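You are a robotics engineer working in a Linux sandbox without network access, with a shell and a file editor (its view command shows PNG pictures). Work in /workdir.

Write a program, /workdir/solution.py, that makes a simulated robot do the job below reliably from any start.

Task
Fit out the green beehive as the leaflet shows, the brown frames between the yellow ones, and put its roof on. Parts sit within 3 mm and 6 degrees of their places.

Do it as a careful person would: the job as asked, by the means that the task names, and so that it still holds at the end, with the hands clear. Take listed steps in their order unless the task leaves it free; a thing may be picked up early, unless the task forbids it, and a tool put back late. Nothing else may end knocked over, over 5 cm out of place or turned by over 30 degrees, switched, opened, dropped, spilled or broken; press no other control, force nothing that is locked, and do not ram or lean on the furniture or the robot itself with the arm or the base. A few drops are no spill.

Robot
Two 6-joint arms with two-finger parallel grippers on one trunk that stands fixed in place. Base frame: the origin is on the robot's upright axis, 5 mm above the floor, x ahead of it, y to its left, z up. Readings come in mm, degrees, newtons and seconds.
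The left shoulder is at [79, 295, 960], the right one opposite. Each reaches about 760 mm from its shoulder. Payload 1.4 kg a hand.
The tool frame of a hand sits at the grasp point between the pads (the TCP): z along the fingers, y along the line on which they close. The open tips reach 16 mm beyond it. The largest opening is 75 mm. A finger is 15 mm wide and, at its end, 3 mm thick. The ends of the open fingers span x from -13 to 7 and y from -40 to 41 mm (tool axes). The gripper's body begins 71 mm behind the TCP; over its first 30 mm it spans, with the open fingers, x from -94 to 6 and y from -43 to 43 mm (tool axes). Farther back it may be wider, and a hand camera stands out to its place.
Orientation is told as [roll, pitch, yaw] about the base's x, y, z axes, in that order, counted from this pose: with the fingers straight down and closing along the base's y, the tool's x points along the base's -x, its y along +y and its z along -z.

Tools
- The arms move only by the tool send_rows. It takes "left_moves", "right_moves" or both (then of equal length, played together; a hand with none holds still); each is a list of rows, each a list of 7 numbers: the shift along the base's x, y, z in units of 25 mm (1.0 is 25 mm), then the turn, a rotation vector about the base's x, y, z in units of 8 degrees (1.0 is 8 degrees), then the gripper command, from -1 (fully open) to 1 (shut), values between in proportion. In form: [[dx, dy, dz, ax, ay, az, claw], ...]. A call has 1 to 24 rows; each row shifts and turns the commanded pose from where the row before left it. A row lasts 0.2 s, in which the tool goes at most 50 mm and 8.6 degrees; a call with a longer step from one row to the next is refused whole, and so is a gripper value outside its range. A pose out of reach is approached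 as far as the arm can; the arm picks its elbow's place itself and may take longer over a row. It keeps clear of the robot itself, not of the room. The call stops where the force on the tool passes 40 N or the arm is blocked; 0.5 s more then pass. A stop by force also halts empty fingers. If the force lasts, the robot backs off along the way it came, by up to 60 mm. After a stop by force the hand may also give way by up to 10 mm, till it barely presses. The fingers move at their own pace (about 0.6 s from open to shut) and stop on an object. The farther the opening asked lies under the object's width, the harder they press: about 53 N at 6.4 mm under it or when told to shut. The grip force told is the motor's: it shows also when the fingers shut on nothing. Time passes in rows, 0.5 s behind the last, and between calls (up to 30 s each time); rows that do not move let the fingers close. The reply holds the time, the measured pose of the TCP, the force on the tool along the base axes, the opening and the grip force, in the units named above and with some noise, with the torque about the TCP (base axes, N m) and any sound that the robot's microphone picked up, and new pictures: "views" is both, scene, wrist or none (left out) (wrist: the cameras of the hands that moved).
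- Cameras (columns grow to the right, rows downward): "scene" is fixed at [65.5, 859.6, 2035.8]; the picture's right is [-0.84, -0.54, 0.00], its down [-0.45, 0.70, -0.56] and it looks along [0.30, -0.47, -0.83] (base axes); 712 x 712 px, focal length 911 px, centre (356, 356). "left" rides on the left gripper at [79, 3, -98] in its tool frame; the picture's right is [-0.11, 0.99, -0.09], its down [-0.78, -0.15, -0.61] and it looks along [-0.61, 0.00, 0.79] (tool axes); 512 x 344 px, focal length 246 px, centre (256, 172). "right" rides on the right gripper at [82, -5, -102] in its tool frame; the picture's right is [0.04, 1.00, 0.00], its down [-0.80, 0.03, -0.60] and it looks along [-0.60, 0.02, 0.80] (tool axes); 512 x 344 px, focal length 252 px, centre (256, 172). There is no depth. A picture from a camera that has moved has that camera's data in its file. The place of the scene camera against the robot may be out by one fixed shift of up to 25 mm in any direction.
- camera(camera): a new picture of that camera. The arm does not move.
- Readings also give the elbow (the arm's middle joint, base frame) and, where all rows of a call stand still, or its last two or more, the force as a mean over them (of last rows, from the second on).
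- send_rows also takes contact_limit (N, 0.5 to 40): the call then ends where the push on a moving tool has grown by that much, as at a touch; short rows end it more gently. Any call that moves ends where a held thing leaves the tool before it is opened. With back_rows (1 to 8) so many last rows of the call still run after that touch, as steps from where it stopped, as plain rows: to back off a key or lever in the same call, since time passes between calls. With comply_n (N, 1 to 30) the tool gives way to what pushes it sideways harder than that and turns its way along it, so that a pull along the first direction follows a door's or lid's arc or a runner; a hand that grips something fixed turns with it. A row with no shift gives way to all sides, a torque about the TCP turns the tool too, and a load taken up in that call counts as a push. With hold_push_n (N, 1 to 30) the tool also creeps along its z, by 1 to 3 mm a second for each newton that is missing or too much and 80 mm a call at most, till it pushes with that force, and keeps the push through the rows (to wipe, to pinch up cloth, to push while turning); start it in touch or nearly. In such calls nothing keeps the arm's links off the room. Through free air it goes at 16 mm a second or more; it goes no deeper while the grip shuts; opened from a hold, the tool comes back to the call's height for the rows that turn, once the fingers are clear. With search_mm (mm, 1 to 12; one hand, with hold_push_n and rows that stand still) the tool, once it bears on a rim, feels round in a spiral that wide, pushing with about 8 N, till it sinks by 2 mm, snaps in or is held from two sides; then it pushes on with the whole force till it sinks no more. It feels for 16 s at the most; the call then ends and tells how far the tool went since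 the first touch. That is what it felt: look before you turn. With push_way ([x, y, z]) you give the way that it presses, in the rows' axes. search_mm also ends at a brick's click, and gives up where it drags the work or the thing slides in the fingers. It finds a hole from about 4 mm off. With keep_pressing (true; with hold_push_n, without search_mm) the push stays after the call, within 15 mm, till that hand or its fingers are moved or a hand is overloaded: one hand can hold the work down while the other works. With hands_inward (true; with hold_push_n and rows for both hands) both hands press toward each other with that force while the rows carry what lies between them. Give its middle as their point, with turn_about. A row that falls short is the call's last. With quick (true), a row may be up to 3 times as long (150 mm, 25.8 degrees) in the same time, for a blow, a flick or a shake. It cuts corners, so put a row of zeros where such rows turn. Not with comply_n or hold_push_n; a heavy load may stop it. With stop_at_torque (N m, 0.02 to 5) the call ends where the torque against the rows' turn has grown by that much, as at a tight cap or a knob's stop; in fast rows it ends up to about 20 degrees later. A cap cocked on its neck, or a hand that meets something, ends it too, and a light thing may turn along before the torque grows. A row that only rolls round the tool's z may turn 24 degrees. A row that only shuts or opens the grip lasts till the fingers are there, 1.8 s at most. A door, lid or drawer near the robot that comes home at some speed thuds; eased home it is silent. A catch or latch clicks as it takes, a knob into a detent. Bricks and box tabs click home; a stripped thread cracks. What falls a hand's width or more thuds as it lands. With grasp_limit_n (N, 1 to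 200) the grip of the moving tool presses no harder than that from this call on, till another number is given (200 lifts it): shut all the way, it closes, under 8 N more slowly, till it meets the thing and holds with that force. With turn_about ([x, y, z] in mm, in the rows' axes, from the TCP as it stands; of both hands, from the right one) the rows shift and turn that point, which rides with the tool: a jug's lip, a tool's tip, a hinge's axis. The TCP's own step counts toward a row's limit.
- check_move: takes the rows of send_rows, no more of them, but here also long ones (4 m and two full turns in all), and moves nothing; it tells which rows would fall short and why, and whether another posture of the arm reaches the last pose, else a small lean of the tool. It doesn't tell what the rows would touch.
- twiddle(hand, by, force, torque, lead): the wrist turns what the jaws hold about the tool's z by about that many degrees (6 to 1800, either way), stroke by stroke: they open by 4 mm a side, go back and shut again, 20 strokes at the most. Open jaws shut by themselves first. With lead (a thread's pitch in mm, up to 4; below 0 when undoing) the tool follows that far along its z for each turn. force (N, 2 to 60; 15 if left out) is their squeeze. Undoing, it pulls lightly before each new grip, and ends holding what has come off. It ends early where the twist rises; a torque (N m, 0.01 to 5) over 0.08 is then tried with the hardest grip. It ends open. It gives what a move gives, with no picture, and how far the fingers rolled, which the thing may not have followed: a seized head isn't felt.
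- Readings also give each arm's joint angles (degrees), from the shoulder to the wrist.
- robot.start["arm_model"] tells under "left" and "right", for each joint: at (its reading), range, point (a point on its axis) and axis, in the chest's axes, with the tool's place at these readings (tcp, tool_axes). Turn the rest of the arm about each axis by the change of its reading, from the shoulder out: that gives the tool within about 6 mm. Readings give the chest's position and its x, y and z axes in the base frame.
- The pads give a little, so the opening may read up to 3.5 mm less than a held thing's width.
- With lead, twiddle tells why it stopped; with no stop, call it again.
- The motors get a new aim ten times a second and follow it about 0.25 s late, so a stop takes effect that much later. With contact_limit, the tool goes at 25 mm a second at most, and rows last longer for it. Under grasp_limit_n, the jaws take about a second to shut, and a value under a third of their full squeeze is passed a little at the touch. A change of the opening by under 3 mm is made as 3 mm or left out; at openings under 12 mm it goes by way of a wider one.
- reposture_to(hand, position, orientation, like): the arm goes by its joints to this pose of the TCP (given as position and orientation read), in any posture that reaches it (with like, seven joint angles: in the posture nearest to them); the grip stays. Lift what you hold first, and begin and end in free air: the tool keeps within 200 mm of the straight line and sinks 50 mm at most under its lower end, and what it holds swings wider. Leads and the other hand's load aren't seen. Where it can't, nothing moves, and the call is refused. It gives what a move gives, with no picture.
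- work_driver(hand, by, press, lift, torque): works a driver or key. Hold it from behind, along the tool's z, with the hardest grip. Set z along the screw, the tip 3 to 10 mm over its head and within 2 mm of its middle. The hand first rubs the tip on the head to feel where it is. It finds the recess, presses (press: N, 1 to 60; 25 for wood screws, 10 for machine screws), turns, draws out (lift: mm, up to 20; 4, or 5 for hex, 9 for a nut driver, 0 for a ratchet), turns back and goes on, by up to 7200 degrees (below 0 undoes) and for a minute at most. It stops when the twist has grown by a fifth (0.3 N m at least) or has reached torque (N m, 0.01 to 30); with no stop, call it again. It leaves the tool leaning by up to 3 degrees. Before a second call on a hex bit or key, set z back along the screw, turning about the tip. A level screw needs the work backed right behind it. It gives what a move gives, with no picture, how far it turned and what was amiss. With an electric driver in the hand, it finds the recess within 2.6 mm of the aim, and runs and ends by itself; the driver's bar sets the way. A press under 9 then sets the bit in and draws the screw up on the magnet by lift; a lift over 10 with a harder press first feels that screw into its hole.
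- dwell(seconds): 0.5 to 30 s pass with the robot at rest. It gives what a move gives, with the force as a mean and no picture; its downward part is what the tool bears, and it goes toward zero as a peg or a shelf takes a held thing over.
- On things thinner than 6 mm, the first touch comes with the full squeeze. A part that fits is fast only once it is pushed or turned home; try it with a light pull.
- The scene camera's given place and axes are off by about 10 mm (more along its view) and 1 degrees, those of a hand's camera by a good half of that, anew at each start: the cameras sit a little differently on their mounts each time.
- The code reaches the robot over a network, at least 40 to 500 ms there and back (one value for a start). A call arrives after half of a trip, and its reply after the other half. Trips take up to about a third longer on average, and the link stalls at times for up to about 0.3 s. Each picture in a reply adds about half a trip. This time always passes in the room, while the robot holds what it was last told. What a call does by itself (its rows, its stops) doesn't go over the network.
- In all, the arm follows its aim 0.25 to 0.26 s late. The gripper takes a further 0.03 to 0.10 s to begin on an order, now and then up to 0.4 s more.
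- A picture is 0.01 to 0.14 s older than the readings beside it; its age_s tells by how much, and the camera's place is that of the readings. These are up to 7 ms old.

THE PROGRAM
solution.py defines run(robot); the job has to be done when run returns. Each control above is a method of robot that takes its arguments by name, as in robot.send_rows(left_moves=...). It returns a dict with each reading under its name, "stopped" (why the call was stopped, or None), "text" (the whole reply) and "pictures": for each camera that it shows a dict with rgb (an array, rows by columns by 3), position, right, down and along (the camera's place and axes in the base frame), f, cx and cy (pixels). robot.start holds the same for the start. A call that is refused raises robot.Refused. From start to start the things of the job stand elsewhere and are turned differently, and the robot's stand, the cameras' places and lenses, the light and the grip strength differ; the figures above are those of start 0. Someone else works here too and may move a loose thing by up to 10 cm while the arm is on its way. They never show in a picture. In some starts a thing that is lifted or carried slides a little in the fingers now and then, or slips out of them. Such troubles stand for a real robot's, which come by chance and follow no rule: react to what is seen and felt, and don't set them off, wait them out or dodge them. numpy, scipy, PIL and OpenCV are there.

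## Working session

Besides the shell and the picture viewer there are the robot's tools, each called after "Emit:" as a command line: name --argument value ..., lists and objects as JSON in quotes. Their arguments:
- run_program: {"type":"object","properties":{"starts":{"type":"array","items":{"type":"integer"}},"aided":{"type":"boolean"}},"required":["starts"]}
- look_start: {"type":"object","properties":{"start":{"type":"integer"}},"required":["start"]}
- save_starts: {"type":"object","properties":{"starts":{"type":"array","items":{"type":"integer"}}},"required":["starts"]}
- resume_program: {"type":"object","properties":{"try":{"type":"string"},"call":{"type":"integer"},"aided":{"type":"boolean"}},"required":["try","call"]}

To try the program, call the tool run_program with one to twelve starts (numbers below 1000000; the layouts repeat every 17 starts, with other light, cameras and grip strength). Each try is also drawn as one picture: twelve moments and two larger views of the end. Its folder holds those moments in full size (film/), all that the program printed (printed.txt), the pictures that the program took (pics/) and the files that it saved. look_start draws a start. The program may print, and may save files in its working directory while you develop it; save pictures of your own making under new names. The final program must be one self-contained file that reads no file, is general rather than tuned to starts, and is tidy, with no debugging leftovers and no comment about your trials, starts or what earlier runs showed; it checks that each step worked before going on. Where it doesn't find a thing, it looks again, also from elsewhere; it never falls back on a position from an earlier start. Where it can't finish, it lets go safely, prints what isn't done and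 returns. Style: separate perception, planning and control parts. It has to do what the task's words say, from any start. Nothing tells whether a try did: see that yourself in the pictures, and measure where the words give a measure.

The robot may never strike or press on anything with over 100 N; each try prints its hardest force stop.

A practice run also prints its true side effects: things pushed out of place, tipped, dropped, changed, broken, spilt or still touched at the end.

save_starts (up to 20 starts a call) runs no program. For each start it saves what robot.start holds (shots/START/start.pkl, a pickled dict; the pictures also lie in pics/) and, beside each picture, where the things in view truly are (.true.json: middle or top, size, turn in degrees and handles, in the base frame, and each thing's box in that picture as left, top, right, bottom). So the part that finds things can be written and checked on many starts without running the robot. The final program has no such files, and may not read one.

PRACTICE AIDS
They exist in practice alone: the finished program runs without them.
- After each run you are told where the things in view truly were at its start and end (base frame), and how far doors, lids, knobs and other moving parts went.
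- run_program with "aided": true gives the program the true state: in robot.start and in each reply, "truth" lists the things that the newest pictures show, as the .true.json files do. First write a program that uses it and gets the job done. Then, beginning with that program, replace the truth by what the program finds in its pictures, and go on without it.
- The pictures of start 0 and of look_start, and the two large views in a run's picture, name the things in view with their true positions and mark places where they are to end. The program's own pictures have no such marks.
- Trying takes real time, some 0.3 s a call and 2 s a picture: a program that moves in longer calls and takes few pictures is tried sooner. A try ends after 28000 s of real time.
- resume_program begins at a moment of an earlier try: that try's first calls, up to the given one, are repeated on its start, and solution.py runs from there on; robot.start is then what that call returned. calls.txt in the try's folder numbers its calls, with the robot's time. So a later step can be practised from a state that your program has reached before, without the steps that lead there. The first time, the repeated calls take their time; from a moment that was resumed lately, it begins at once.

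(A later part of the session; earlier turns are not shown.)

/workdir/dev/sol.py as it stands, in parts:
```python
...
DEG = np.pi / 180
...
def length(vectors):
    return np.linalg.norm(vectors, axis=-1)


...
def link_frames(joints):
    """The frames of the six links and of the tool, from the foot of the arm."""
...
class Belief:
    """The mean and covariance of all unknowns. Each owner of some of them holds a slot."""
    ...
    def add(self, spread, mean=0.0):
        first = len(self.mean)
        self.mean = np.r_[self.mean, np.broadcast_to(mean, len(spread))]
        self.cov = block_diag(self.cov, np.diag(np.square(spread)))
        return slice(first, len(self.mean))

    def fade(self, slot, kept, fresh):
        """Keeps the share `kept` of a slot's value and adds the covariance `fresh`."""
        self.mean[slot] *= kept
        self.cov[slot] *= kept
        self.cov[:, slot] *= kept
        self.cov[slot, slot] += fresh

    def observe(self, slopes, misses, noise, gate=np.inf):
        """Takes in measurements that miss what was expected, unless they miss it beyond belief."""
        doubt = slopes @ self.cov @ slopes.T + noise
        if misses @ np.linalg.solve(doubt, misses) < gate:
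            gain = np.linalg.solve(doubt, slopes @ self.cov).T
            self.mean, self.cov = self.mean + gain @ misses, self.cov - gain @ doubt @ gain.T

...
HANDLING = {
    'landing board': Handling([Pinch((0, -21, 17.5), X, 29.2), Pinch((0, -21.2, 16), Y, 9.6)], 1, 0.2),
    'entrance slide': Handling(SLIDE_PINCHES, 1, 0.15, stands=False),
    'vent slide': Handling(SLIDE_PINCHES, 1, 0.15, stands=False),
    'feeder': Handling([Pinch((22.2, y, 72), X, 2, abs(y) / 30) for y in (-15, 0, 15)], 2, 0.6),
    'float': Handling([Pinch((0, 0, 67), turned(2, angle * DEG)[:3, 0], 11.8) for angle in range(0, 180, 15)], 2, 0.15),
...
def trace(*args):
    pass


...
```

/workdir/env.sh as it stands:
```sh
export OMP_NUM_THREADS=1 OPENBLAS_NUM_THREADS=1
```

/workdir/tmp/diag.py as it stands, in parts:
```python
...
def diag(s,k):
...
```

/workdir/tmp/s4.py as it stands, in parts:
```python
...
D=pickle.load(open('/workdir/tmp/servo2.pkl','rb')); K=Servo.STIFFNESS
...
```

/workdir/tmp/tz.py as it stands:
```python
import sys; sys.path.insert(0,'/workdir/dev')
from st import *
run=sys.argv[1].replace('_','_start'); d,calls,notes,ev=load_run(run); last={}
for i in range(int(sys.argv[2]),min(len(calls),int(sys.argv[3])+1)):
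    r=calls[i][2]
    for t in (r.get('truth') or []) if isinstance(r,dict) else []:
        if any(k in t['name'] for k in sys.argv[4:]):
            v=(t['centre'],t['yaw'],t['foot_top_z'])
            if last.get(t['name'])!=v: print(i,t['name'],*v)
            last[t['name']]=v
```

```bash
cd /workdir && . ./env.sh; cat > tmp/s6.py <<'E'
from s4 import *
from scipy.optimize import minimize
for rows in D.values():
    for e in rows:
        P=link_frames(np.nan_to_num(e['path']))[:,6,:3,3]; e['st']=st=length(np.diff(P,axis=0)); e['n']=(st>1e-3).sum()
        dq=e['q']-e['q0']; w=np.sign(e['path'][-1]-e['path'][max(0,len(e['path'])-5)])
        if e['kind']=='nudge': w=np.sign(dq)
        e['w']=w; e['went']=dq*w>(np.array([.2,.3,.3,.4,.3,.3]) if e['kind']=='nudge' else 1.)*DEG
P1=dict(fs=.12,ss=.1,sw=.03,s0=.003,row=.15,call=.1,rel=.005,rrow=.005,rcall=.005,keep=.01,keepc=.01,wp=.2,wr=.03,ws=.3,lf=.1,lfw=0.03,lfl=1.,j1=.07,j2=.13,j3=.15,j4=.2,j5=.13,j6=.13,F1=.37,F2=.25,F3=.21,F4=.095,F5=.085,F6=.07,fw=.01,nf=1.,sat=.5)
def nll(P,keys,show=False):
    P=SimpleNamespace(**{**P1,**P}); jerk=np.array([P.j1,P.j2,P.j3,P.j4,P.j5,P.j6])*DEG; Fr=np.array([P.F1,P.F2,P.F3,P.F4,P.F5,P.F6]); tot=0; cnt=0; nu=6
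    for key in keys:
        B=Belief(); fr=B.add(np.full(6,P.fs),1); sag=B.add(np.full(6,P.ss*DEG),np.array([0,.13,.1,0,0,0])*DEG); off=B.add([.1]*3+[.05*DEG]*3); wt=B.add([0]); load=None
        for e in D[key]:
            name=e['load'] and e['load'][0]
            if name!=load: w0=HANDLING[name].weight*1.25 if name else 0; B.fade(wt,0,(P.ws*w0)**2); B.mean[wt]=w0; load=name
            way=min(e['way'],1); B.fade(sag,1,np.eye(6)*(way*P.sw**2+P.s0**2)*DEG**2); B.fade(fr,1,np.eye(6)*way*P.fw**2); n=np.minimum(e['st']/P.sat,1)@np.minimum(e['st']/P.sat,1)
            B.fade(off,np.exp(-P.keep*n-P.keepc),np.diag([n*P.row**2+P.call**2+P.rel**2*e['st']@e['st']]*3+[(n*P.rrow**2+P.rcall**2)*DEG**2]*3))
            if e['stop']: break
            c=e['path'][-1]; use=e['went']
            if e['kind']=='touch' or not np.isfinite(c).all() or not use.any(): continue
            lag=(Fr+np.array([P.lf]*3+[P.lfw]*3)*np.abs(e['tg']+P.lfl*e['lev']*B.mean[wt]))/K*(P.nf if e['kind']=='nudge' else 1)
            H=np.c_[-np.diag(e['w']*lag),np.eye(6),e['Ji'],e['lev']/K][use]; S=np.c_[np.diag(jerk),e['Ji']*([P.wp]*3+[P.wr*DEG]*3)][use]; R=S@S.T; miss=(e['q']-c)[use]-H@B.mean
            C=H@B.cov@H.T+R; d2=miss@np.linalg.solve(C,miss); k=use.sum(); tot+=.5*np.linalg.slogdet(C/DEG**2)[1]+(nu+k)/2*np.log1p(d2/nu); cnt+=k
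            B.observe(H,miss,R*max(1,(nu+d2)/(nu+k)))
    return tot/cnt
if __name__=='__main__':
    keys=[k for k in D if k[0]>'015'][:14]; P=dict(P1); best=nll(P,keys); print(best)
    for f in (2,2,1.4):
        for k in P1:
            g=f if k[0]!='F' and k not in('nf','lf') else f**.15 if k[0]!='j' else f
            g=g**.4 if k[0]=='j' else g
            for m in (g,1/g):
                v=nll({**P,k:P[k]*m},keys)
                if v<best: best=v; P[k]*=m; break
        print(round(best,4),{k:round(v,4) for k,v in P.items()},flush=True)
E
cd tmp; time python s6.py
```

```text
-0.7570909362010864
-0.8372 {'fs': 0.12, 'ss': 0.05, 'sw': 0.015, 's0': 0.0015, 'row': 0.075, 'call': 0.2, 'rel': 0.005, 'rrow': 0.01, 'rcall': 0.01, 'keep': 0.01, 'keepc': 0.005, 'wp': 0.4, 'wr': 0.06, 'ws': 0.3, 'lf': 0.1, 'lfw': 0.015, 'lfl': 0.5, 'j1': 0.0531, 'j2': 0.0985, 'j3': 0.1137, 'j4': 0.2, 'j5': 0.0985, 'j6': 0.0985, 'F1': 0.37, 'F2': 0.2253, 'F3': 0.21, 'F4': 0.0856, 'F5': 0.085, 'F6': 0.07, 'fw': 0.02, 'nf': 0.9013, 'sat': 1.0}
-0.8573 {'fs': 0.06, 'ss': 0.025, 'sw': 0.0075, 's0': 0.003, 'row': 0.0375, 'call': 0.1, 'rel': 0.005, 'rrow': 0.01, 'rcall': 0.02, 'keep': 0.005, 'keepc': 0.0025, 'wp': 0.4, 'wr': 0.06, 'ws': 0.3, 'lf': 0.1, 'lfw': 0.0075, 'lfl': 0.25, 'j1': 0.0402, 'j2': 0.0985, 'j3': 0.1137, 'j4': 0.1516, 'j5': 0.0985, 'j6': 0.0985, 'F1': 0.37, 'F2': 0.2031, 'F3': 0.1893, 'F4': 0.0856, 'F5': 0.085, 'F6': 0.0777, 'fw': 0.02, 'nf': 0.8123, 'sat': 2.0}
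-0.8789 {'fs': 0.06, 'ss': 0.0179, 'sw': 0.0054, 's0': 0.0021, 'row': 0.0268, 'call': 0.0714, 'rel': 0.0036, 'rrow': 0.0071, 'rcall': 0.0143, 'keep': 0.0036, 'keepc': 0.0018, 'wp': 0.56, 'wr': 0.084, 'ws': 0.3, 'lf': 0.1, 'lfw': 0.0105, 'lfl': 0.35, 'j1': 0.0351, 'j2': 0.1127, 'j3': 0.0994, 'j4': 0.1516, 'j5': 0.0861, 'j6': 0.0861, 'F1': 0.3518, 'F2': 0.1931, 'F3': 0.1893, 'F4': 0.0856, 'F5': 0.0894, 'F6': 0.0738, 'fw': 0.0143, 'nf': 0.8123, 'sat': 2.8}
real	0m53.273s
user	0m53.172s
sys	0m0.072s
```

```bash
cd /workdir
t(){ awk -v a=$2 -v b=$3 '$1>=a && $1<=b' runs/015_start$1/trace.txt | sed 's/  */ /g' | cut -c1-${4:-125}; }; grep -n "MOVE ('roof" runs/015_start{54,59,61}/trace.txt | cut -c15-110; t 59 1190 1300
```

```text
54/trace.txt:258:1286 MOVE ('roof', 'l48 w16 [0.0 0.0 53.3]', 12.2, 'r72 w16 [-30.4 0.0 53.3]') 
54/trace.txt:262:1329 MOVE ('roof', 'r72 w19 [-30.1 -0.0 53.7]', 2.3, 'seat') cpu 269 sim 2042 w
54/trace.txt:277:1382 MOVE ('roof', 'r74 w19 [-30.5 -0.1 52.7]', 3.4, 'seat') cpu 274 sim 2111 w
54/trace.txt:280:1405 MOVE ('roof', 'r74 w19 [-31.3 0.2 53.7]', 6.4, 'seat') cpu 277 sim 2171 wa
54/trace.txt:282:1426 MOVE ('roof', 'r74 w19 [-31.1 0.2 53.8]', 11.5, 'seat') cpu 279 sim 2226 w
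54/trace.txt:285:1452 MOVE ('roof', 'r74 w19 [-31.2 0.3 53.8]', 18.4, 'seat') cpu 283 sim 2292 w
54/trace.txt:288:1478 MOVE ('roof', 'r73 w19 [-31.6 0.3 53.7]', 27.4, 'seat') cpu 287 sim 2356 w
54/trace.txt:319:1617 MOVE ('roof', 'r72 w19 [-30.6 -0.0 50.9]', 38.3, 'seat') cpu 301 sim 2507 
54/trace.txt:322:1640 MOVE ('roof', 'r72 w19 [-30.5 -1.2 50.4]', 51.3, 'seat') cpu 305 sim 2566 
59/trace.txt:262:1211 MOVE ('roof', 'l20 w17 [0.0 0.0 56.3]', 10.2, 'table') cpu 272 sim 2016 wa
59/trace.txt:265:1240 MOVE ('roof', 'r48 w17 [0.0 0.0 56.3]', 1.9, 'seat') cpu 277 sim 2072 wall
59/trace.txt:297:1357 MOVE ('roof', 'r52 w20 [1.4 -0.5 61.6]', 2.1, 'seat') cpu 286 sim 2219 wal
59/trace.txt:327:1455 MOVE ('roof', 'r54 w20 [2.5 -0.4 61.6]', 5.2, 'seat') cpu 293 sim 2331 wal
59/trace.txt:357:1540 MOVE ('roof', 'r55 w20 [3.9 -0.5 61.5]', 10.3, 'seat') cpu 301 sim 2429 wa
59/trace.txt:387:1624 MOVE ('roof', 'r58 w20 [5.0 -0.4 61.4]', 17.5, 'seat') cpu 309 sim 2526 wa
59/trace.txt:417:1729 MOVE ('roof', 'r59 w20 [4.9 -0.2 61.3]', 26.6, 'seat') cpu 316 sim 2646 wa
59/trace.txt:447:1822 MOVE ('roof', 'r59 w20 [4.8 -0.3 61.4]', 37.6, 'seat') cpu 324 sim 2750 wa
59/trace.txt:477:1906 MOVE ('roof', 'r59 w20 [4.5 -0.1 61.4]', 50.6, 'seat') cpu 331 sim 2844 wa
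61/trace.txt:367:1700 MOVE ('roof', 'l-0 w16 [0.0 0.0 53.2]', 10.3, 'table') cpu 247 sim 2026 wa
61/trace.txt:370:1727 MOVE ('roof', 'r56 w16 [0.0 0.0 53.2]', 3.6, 'seat') cpu 249 sim 2066 wall
61/trace.txt:381:1774 MOVE ('roof', 'r56 w19 [1.4 0.0 51.1]', 2.5, 'seat') cpu 254 sim 2142 wall
61/trace.txt:402:1851 MOVE ('roof', 'r58 w19 [0.6 0.3 51.2]', 5.7, 'seat') cpu 259 sim 2222 wall
61/trace.txt:417:1898 MOVE ('roof', 'r61 w19 [0.3 0.3 51.1]', 10.8, 'seat') cpu 263 sim 2278 wal
61/trace.txt:426:1927 MOVE ('roof', 'r63 w19 [0.2 0.3 51.2]', 18.4, 'seat') cpu 267 sim 2320 wal
61/trace.txt:439:1982 MOVE ('roof', 'r36 w16 [0.0 0.0 53.2]', 1.1, 'seat') cpu 271 sim 2382 wall
61/trace.txt:450:2020 MOVE ('roof', 'r37 w19 [-0.5 0.5 54.8]', 9.6, 'seat') cpu 275 sim 2435 wal
1193 lined [0. 0.1] [-0.1 0.2 10.9] [-0.3 -1.3 0.0] max 11.3 
1197 stroke [-1.0 1.2 2.7] [-0.5 -1.4 0.1] max 3.1 hive:0.79/196 cell :0.56/17
1200 home [-1.2 2.0 2.7] [0.5 0.3 -0.2] max 3.0 hive:0.74/194 cell :0.71/22
1203 home [-1.0 1.6 2.1] [0.6 0.4 0.0] max 2.4 hive:0.78/200 crown:0.49/166 cell :0.69/24
1206 home [-0.7 1.0 1.4] [0.8 0.4 -0.0] max 1.8 hive:0.80/198 crown:0.48/128 cell :0.72/30
1211 SEATED cell plug [-0.5 0.6 1.2 0.6 0.3 -0.1] hive:0.77/217 crown:0.59/158 cell :0.79/43
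1211 MOVE ('roof', 'l20 w17 [0.0 0.0 56.3]', 10.2, 'table') cpu 272 sim 2016 wall 2924
1225 before grasp [-1.0 0.2 0.1 0.1 0.2 -0.0] gap 39.0 roof:0.62/211
1228 lifted [-1.1 0.1 1.6 0.3 0.7 0.1] gap 19.1 roof:0.73/185
1240 MOVE ('roof', 'r48 w17 [0.0 0.0 56.3]', 1.9, 'seat') cpu 277 sim 2072 wall 2985
1253 before grasp [0.5 0.4 0.5 0.3 0.0 -0.1] gap 40.2 roof:0.76/120
1256 lifted [-0.6 0.4 1.6 0.2 -0.1 0.0] gap 19.1 roof:0.79/111
1262 lookout [-54. 16. 89. 23. 35. -5.]
1270 hover 13.4 aim [0. 0.] [-0.8 0.1 22.2] [-0.1 0.1 -0.0] max 22.6 roof:0.80/126
1270 lined [-0.9 0.3] [-0.8 0.1 22.2] [-0.1 0.1 -0.0] max 22.6 
1274 stroke [-3.5 2.5 23.4] [1.5 1.4 0.1] max 29.1 roof:0.78/128
1277 hover 13.4 aim [ 0.8 -0.3] [0.9 -0.7 21.9] [0.2 0.0 0.0] max 22.2 roof:0.79/126
1277 lined [ 0.9 -0.6] [0.9 -0.7 21.9] [0.2 0.0 0.0] max 22.2 
1281 stroke [-3.2 6.9 23.0] [2.2 0.7 0.1] max 27.9 roof:0.76/122
1284 hover 13.4 aim [0.1 0.6] [-1.2 0.1 22.1] [-0.1 0.2 0.0] max 22.7 roof:0.77/122
1286 lined [-0.4 0.1] [-0.4 -0.1 22.6] [-0.0 0.2 0.0] max 23.1 
1290 stroke [-5.0 1.6 23.8] [1.1 1.8 0.3] max 29.8 roof:0.76/122
1293 hover 13.4 aim [ 2.3 -0.5] [1.1 -1.1 22.3] [0.2 0.3 0.3] max 23.4 roof:0.76/121
1294 lined [ 1.9 -1.1] [1.9 -1.3 22.3] [-0.1 0.0 0.0] max 22.5 
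1298 stroke [-2.7 0.3 23.5] [1.1 1.8 0.5] max 29.5 roof:0.75/121
```

```bash
cd /workdir && . ./env.sh; cat > tmp/t <<'E'
#!/bin/bash
awk -v a=$2 -v b=$3 '$1>=a && $1<=b' /workdir/runs/${1/_/_start}/trace.txt | sed 's/  */ /g; s/ cpu.*//' | cut -c1-${4:-125}
E
chmod +x tmp/t; grep -n "MOVE ('feed bung\|MOVE ('cell\|SETBACK" runs/015_start59/trace.txt | cut -c1-90 | sed -n 3,14p; tmp/t 015_59 905 985;  python tmp/tz.py 015_59 930 1211 bung | awk 'NR%2' | tail -22
```

```text
181:839 MOVE ('feed bung', 'r-28 w42 [0.0 0.0 20.3]', 2.0, 'seat') cpu 187 sim 1377 wall 1
190:883 SETBACK the feed bung does not sit right
191:883 MOVE ('feed bung', 'r32 w42 [0.0 0.0 20.3]', 5.5, 'seat') cpu 193 sim 1443 wall 19
200:927 MOVE ('cell plug', 'r36 w33 [0.0 -0.0 20.3]', 3.3, 'seat') cpu 200 sim 1513 wall 2
213:985 SETBACK the cell plug does not go home
214:985 MOVE ('cell plug', 'r33 w33 [0.3 -0.1 19.7]', 9.7, 'table') cpu 214 sim 1608 wall 
215:999 MOVE ('cell plug', 'r36 w33 [0.0 0.0 20.4]', 3.2, 'seat') cpu 217 sim 1645 wall 22
233:1082 SETBACK the cell plug does not go home
234:1082 MOVE ('cell plug', 'r34 w33 [0.2 -0.3 20.6]', 6.1, 'seat') cpu 228 sim 1766 wall 
243:1112 SETBACK the cell plug does not go home
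244:1112 MOVE ('cell plug', 'r33 w33 [-0.2 -0.1 20.3]', 12.8, 'table') cpu 245 sim 1820 wa
245:1125 MOVE ('cell plug', 'l40 w33 [0.0 0.0 20.4]', 3.3, 'seat') cpu 247 sim 1858 wall 2
911 hover 9.0 aim [0. 0.] [0.1 -0.9 14.8] [0.3 0.4 0.0] max 15.0 hive:0.84/100 feed :0.70/48
916 lined [-0.1 -0.3] [-0.3 -0.1 11.7] [0.6 0.6 -0.4] max 12.1 
919 stroke [0.8 -0.7 0.4] [-0.2 0.1 -0.6] max 0.5 hive:0.85/102 feed :0.67/44
922 home [0.3 0.4 0.3] [0.1 -0.0 -0.0] max 0.3 hive:0.85/100 feed :0.64/44
927 SEATED feed bung [-0.1 0.6 -0.6 -0.3 0.5 0.0] hive:0.85/117 crown:0.70/168 feed :0.72/32
927 MOVE ('cell plug', 'r36 w33 [0.0 -0.0 20.3]', 3.3, 'seat')
940 before grasp [-0.3 -0.4 -0.2 0.2 -0.0 -0.2] gap 55.0 cell :0.65/54
943 lifted [-0.4 -0.0 -0.6 0.1 3.7 -0.1] gap 32.4 cell :0.75/33
949 lookout [-12. 40. 54. 59. -48. -90.]
957 hover 9.0 aim [0. 0.] [0.6 3.2 17.6] [0.6 0.6 -0.2] max 18.0 hive:0.84/162 cell :0.62/34
960 lined [-0. -0.] [-0.4 0.3 13.8] [-0.3 1.0 -0.4] max 14.1 
964 stroke [-2.1 2.0 8.7] [2.5 3.8 -0.5] max 10.5 hive:0.80/160 cell :0.66/30
967 hover 9.0 aim [0.1 0. ] [-0.6 0.2 11.5] [0.2 -0.1 0.1] max 11.6 hive:0.84/150 cell :0.63/35
972 lined [-0.1 -0.1] [-0.3 0.1 11.5] [0.4 0.2 0.1] max 11.6 
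975 stroke [-0.4 -0.3 3.9] [0.1 -0.2 0.1] max 4.0 hive:0.84/162 cell :0.65/18
978 home [-0.3 -0.3 3.7] [0.5 0.6 0.1] max 4.0 hive:0.84/167 cell :0.72/22
981 home [-0.8 0.7 3.0] [0.5 0.9 0.1] max 3.4 hive:0.83/166 cell :0.71/22
984 home [-0.4 0.3 1.7] [0.4 0.8 0.1] max 2.1 hive:0.84/163 cell :0.71/26
985 SETBACK the cell plug does not go home
985 MOVE ('cell plug', 'r33 w33 [0.3 -0.1 19.7]', 9.7, 'table')
930 feed bung [578.0, -158.0, 902.0] -84.0 [889.0, 916.0]
965 feed bung [578.0, -158.0, 902.0] -84.0 [889.0, 916.0]
970 feed bung [577.0, -158.0, 903.0] -84.0 [889.0, 916.0]
972 feed bung [577.0, -158.0, 904.0] -84.0 [889.0, 918.0]
979 feed bung [578.0, -158.0, 902.0] -84.0 [889.0, 916.0]
985 feed bung [578.0, -158.0, 906.0] -84.0 [890.0, 922.0]
1032 feed bung [596.0, -125.0, 923.0] -16.0 [892.0, 954.0]
1047 feed bung [595.0, -124.0, 920.0] -14.0 [890.0, 951.0]
1079 feed bung [595.0, -125.0, 920.0] -14.0 [890.0, 951.0]
1086 feed bung [593.0, -127.0, 929.0] -20.0 [897.0, 961.0]
1094 feed bung [592.0, -128.0, 931.0] -22.0 [899.0, 964.0]
1098 feed bung [589.0, -128.0, 934.0] -27.0 [902.0, 967.0]
1100 feed bung [549.0, -118.0, 930.0] 169.0 [902.0, 958.0]
1102 feed bung [545.0, -117.0, 930.0] 168.0 [905.0, 955.0]
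1106 feed bung [548.0, -112.0, 920.0] 166.0 [897.0, 943.0]
1112 feed bung [548.0, -109.0, 920.0] 166.0 [897.0, 943.0]
1201 feed bung [548.0, -109.0, 920.0] 166.0 [897.0, 943.0]
```

```bash
cd /workdir && . ./env.sh; tmp/t 015_60 0 150 110; python tmp/tz.py 015_60 60 330 'hive box' | cut -c1-45 | paste - - - | head -14;  python tmp/tz.py 015_60 60 100 'landing' | cut -c1-75 | paste - - 
```

```text
43 survey []
43 MOVE ('landing board', 'r-0 w10 [0.0 -22.3 16.8]', 0.3, 'seat')
57 before grasp [-0.5 0.6 0.2 -0.7 -0.3 0.0] gap 32.6 landi:0.83/103
60 lifted [0.1 -0.2 0.1 -0.5 0.2 -0.2] gap 9.6 landi:0.78/92
66 lookout [ -7. 23. 79. 73. -32. -61.]
74 hover 34.0 aim [0. 2.4] [-0.1 2.3 38.9] [0.3 0.1 0.1] max 39.0 hive:0.78/405 landi:0.78/90
75 lined [0.2 2.1] [0.9 0.6 39.3] [0.3 -0.0 -0.4] max 39.6 
79 stroke [0.8 2.7 35.6] [1.9 -0.5 -0.2] max 36.1 hive:0.78/398 landi:0.74/93
82 hover 34.0 aim [-0.2 2.4] [2.0 2.7 38.1] [0.2 -0.4 -0.3] max 38.3 hive:0.79/403 landi:0.78/91
84 lined [-0.3 3.6] [0.4 2.3 38.8] [-0.3 -0.1 0.7] max 39.4 
88 stroke [1.4 5.0 30.5] [2.1 -0.8 0.6] max 31.3 hive:0.78/383 landi:0.76/88
89 lowered [1.3 2.6 30.6] [0.1 -0.5 0.2] max 30.8 hive:0.78/383 landi:0.76/88
92 home [0.6 4.3 27.4] [-4.6 -0.5 -1.9] max 29.6 hive:0.65/352 landi:0.75/83
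95 home [1.8 4.8 28.4] [-4.8 -0.7 -0.9] max 30.0 hive:0.72/353 landi:0.73/88
98 home [1.1 4.6 28.2] [-4.1 -0.8 -1.4] max 29.9 hive:0.73/355 landi:0.73/87
99 SETBACK the landing board does not go home
99 MOVE ('landing board', 'r-2 w11 [-3.2 -21.9 14.8]', 1.4, 'seat')
104 lookout [ -8. 25. 85. 62. -35. -54.]
112 hover 34.0 aim [0. 2.4] [0.5 1.4 40.4] [-0.1 -0.1 -0.3] max 40.6 hive:0.79/408 landi:0.77/88
112 lined [-0.4 3.1] [0.5 1.4 40.4] [-0.1 -0.1 -0.3] max 40.6 
116 stroke [0.6 0.1 35.6] [1.8 -0.5 -0.1] max 36.0 hive:0.79/409 landi:0.76/93
119 hover 34.0 aim [0.3 2.3] [1.1 1.0 38.9] [0.3 -0.1 -0.2] max 39.0 hive:0.80/411 landi:0.76/93
119 lined [0.5 2.3] [1.1 1.0 38.9] [0.3 -0.1 -0.2] max 39.0 
123 stroke [0.5 -0.6 35.6] [1.6 -0.0 -0.0] max 35.9 hive:0.79/408 landi:0.75/93
126 hover 34.0 aim [-0.1 2.4] [0.3 2.6 38.7] [0.2 0.0 0.1] max 38.8 hive:0.79/406 landi:0.76/90
127 lined [0. 1.3] [0.8 -0.1 39.4] [0.0 -0.2 0.1] max 39.4 
131 stroke [0.5 -0.4 35.6] [1.3 -0.3 0.1] max 36.0 hive:0.77/408 landi:0.74/93
134 hover 34.0 aim [-1.1 2.3] [0.1 1.1 40.7] [-0.3 -0.2 0.1] max 40.9 hive:0.79/410 landi:0.75/90
134 lined [-0.8 2.8] [0.1 1.1 40.7] [-0.3 -0.2 0.1] max 40.9 
138 stroke [-0.3 1.5 35.4] [1.9 -0.7 0.4] max 36.0 hive:0.77/409 landi:0.73/91
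141 hover 34.0 aim [1.2 2.6] [0.7 1.6 39.7] [0.2 -0.1 0.1] max 39.7 hive:0.78/411 landi:0.75/92
144 lined [1.2 2.3] [1.9 1.1 39.0] [0.7 -0.4 -0.2] max 39.2 
148 stroke [1.9 -0.3 35.8] [2.0 -0.6 0.0] max 36.2 hive:0.78/405 landi:0.74/93
60 hive box [550.0, -103.0, 824.0] -98.0 [749	90 hive box [553.0, -103.0, 824.0] -98.0 [749	93 hive box [558.0, -104.0, 824.0] -98.0 [749
96 hive box [566.0, -105.0, 824.0] -98.0 [749	128 hive box [567.0, -105.0, 824.0] -98.0 [74	206 hive box [570.0, -105.0, 824.0] -98.0 [74
209 hive box [577.0, -106.0, 824.0] -99.0 [74	212 hive box [586.0, -107.0, 824.0] -99.0 [74	
60 landing board [316.0, 29.0, 797.0] -136.0 [785.0, 809.0]	62 landing board [345.0, 26.0, 808.0] -129.0 [794.0, 821.0]
65 landing board [421.0, -32.0, 770.0] -98.0 [757.0, 783.0]	72 landing board [436.0, -32.0, 768.0] -98.0 [754.0, 782.0]
75 landing board [435.0, -32.0, 766.0] -99.0 [752.0, 781.0]	76 landing board [439.0, -33.0, 768.0] -99.0 [752.0, 783.0]
80 landing board [436.0, -34.0, 768.0] -99.0 [754.0, 783.0]	83 landing board [435.0, -33.0, 768.0] -98.0 [754.0, 782.0]
84 landing board [436.0, -33.0, 768.0] -98.0 [754.0, 782.0]	85 landing board [444.0, -35.0, 770.0] -98.0 [754.0, 786.0]
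89 landing board [444.0, -34.0, 769.0] -98.0 [754.0, 784.0]	90 landing board [449.0, -34.0, 771.0] -101.0 [757.0, 784.0]
93 landing board [453.0, -35.0, 771.0] -100.0 [757.0, 785.0]	96 landing board [462.0, -36.0, 771.0] -100.0 [757.0, 784.0]
99 landing board [435.0, -32.0, 769.0] -100.0 [756.0, 783.0]	
```

```bash
cd /workdir; wc -l src/*.py; ls runs | tail -30
```

```text
   203 src/a_geometry.py
   211 src/b_shapes.py
   303 src/c_belief.py
   700 src/d_vision.py
   529 src/e_planning.py
   344 src/g_control.py
   296 src/h_job.py
  2586 total
013_start15
013_start2
013_start3
013_start4
013_start7
013_start9
014_start37
014_start38
014_start39
014_start40
014_start41
014_start42
014_start43
014_start44
014_start45
014_start46
014_start47
014_start51
015_start52
015_start53
015_start54
015_start55
015_start56
015_start57
015_start58
015_start59
015_start60
015_start61
016_start0
017_start0
```

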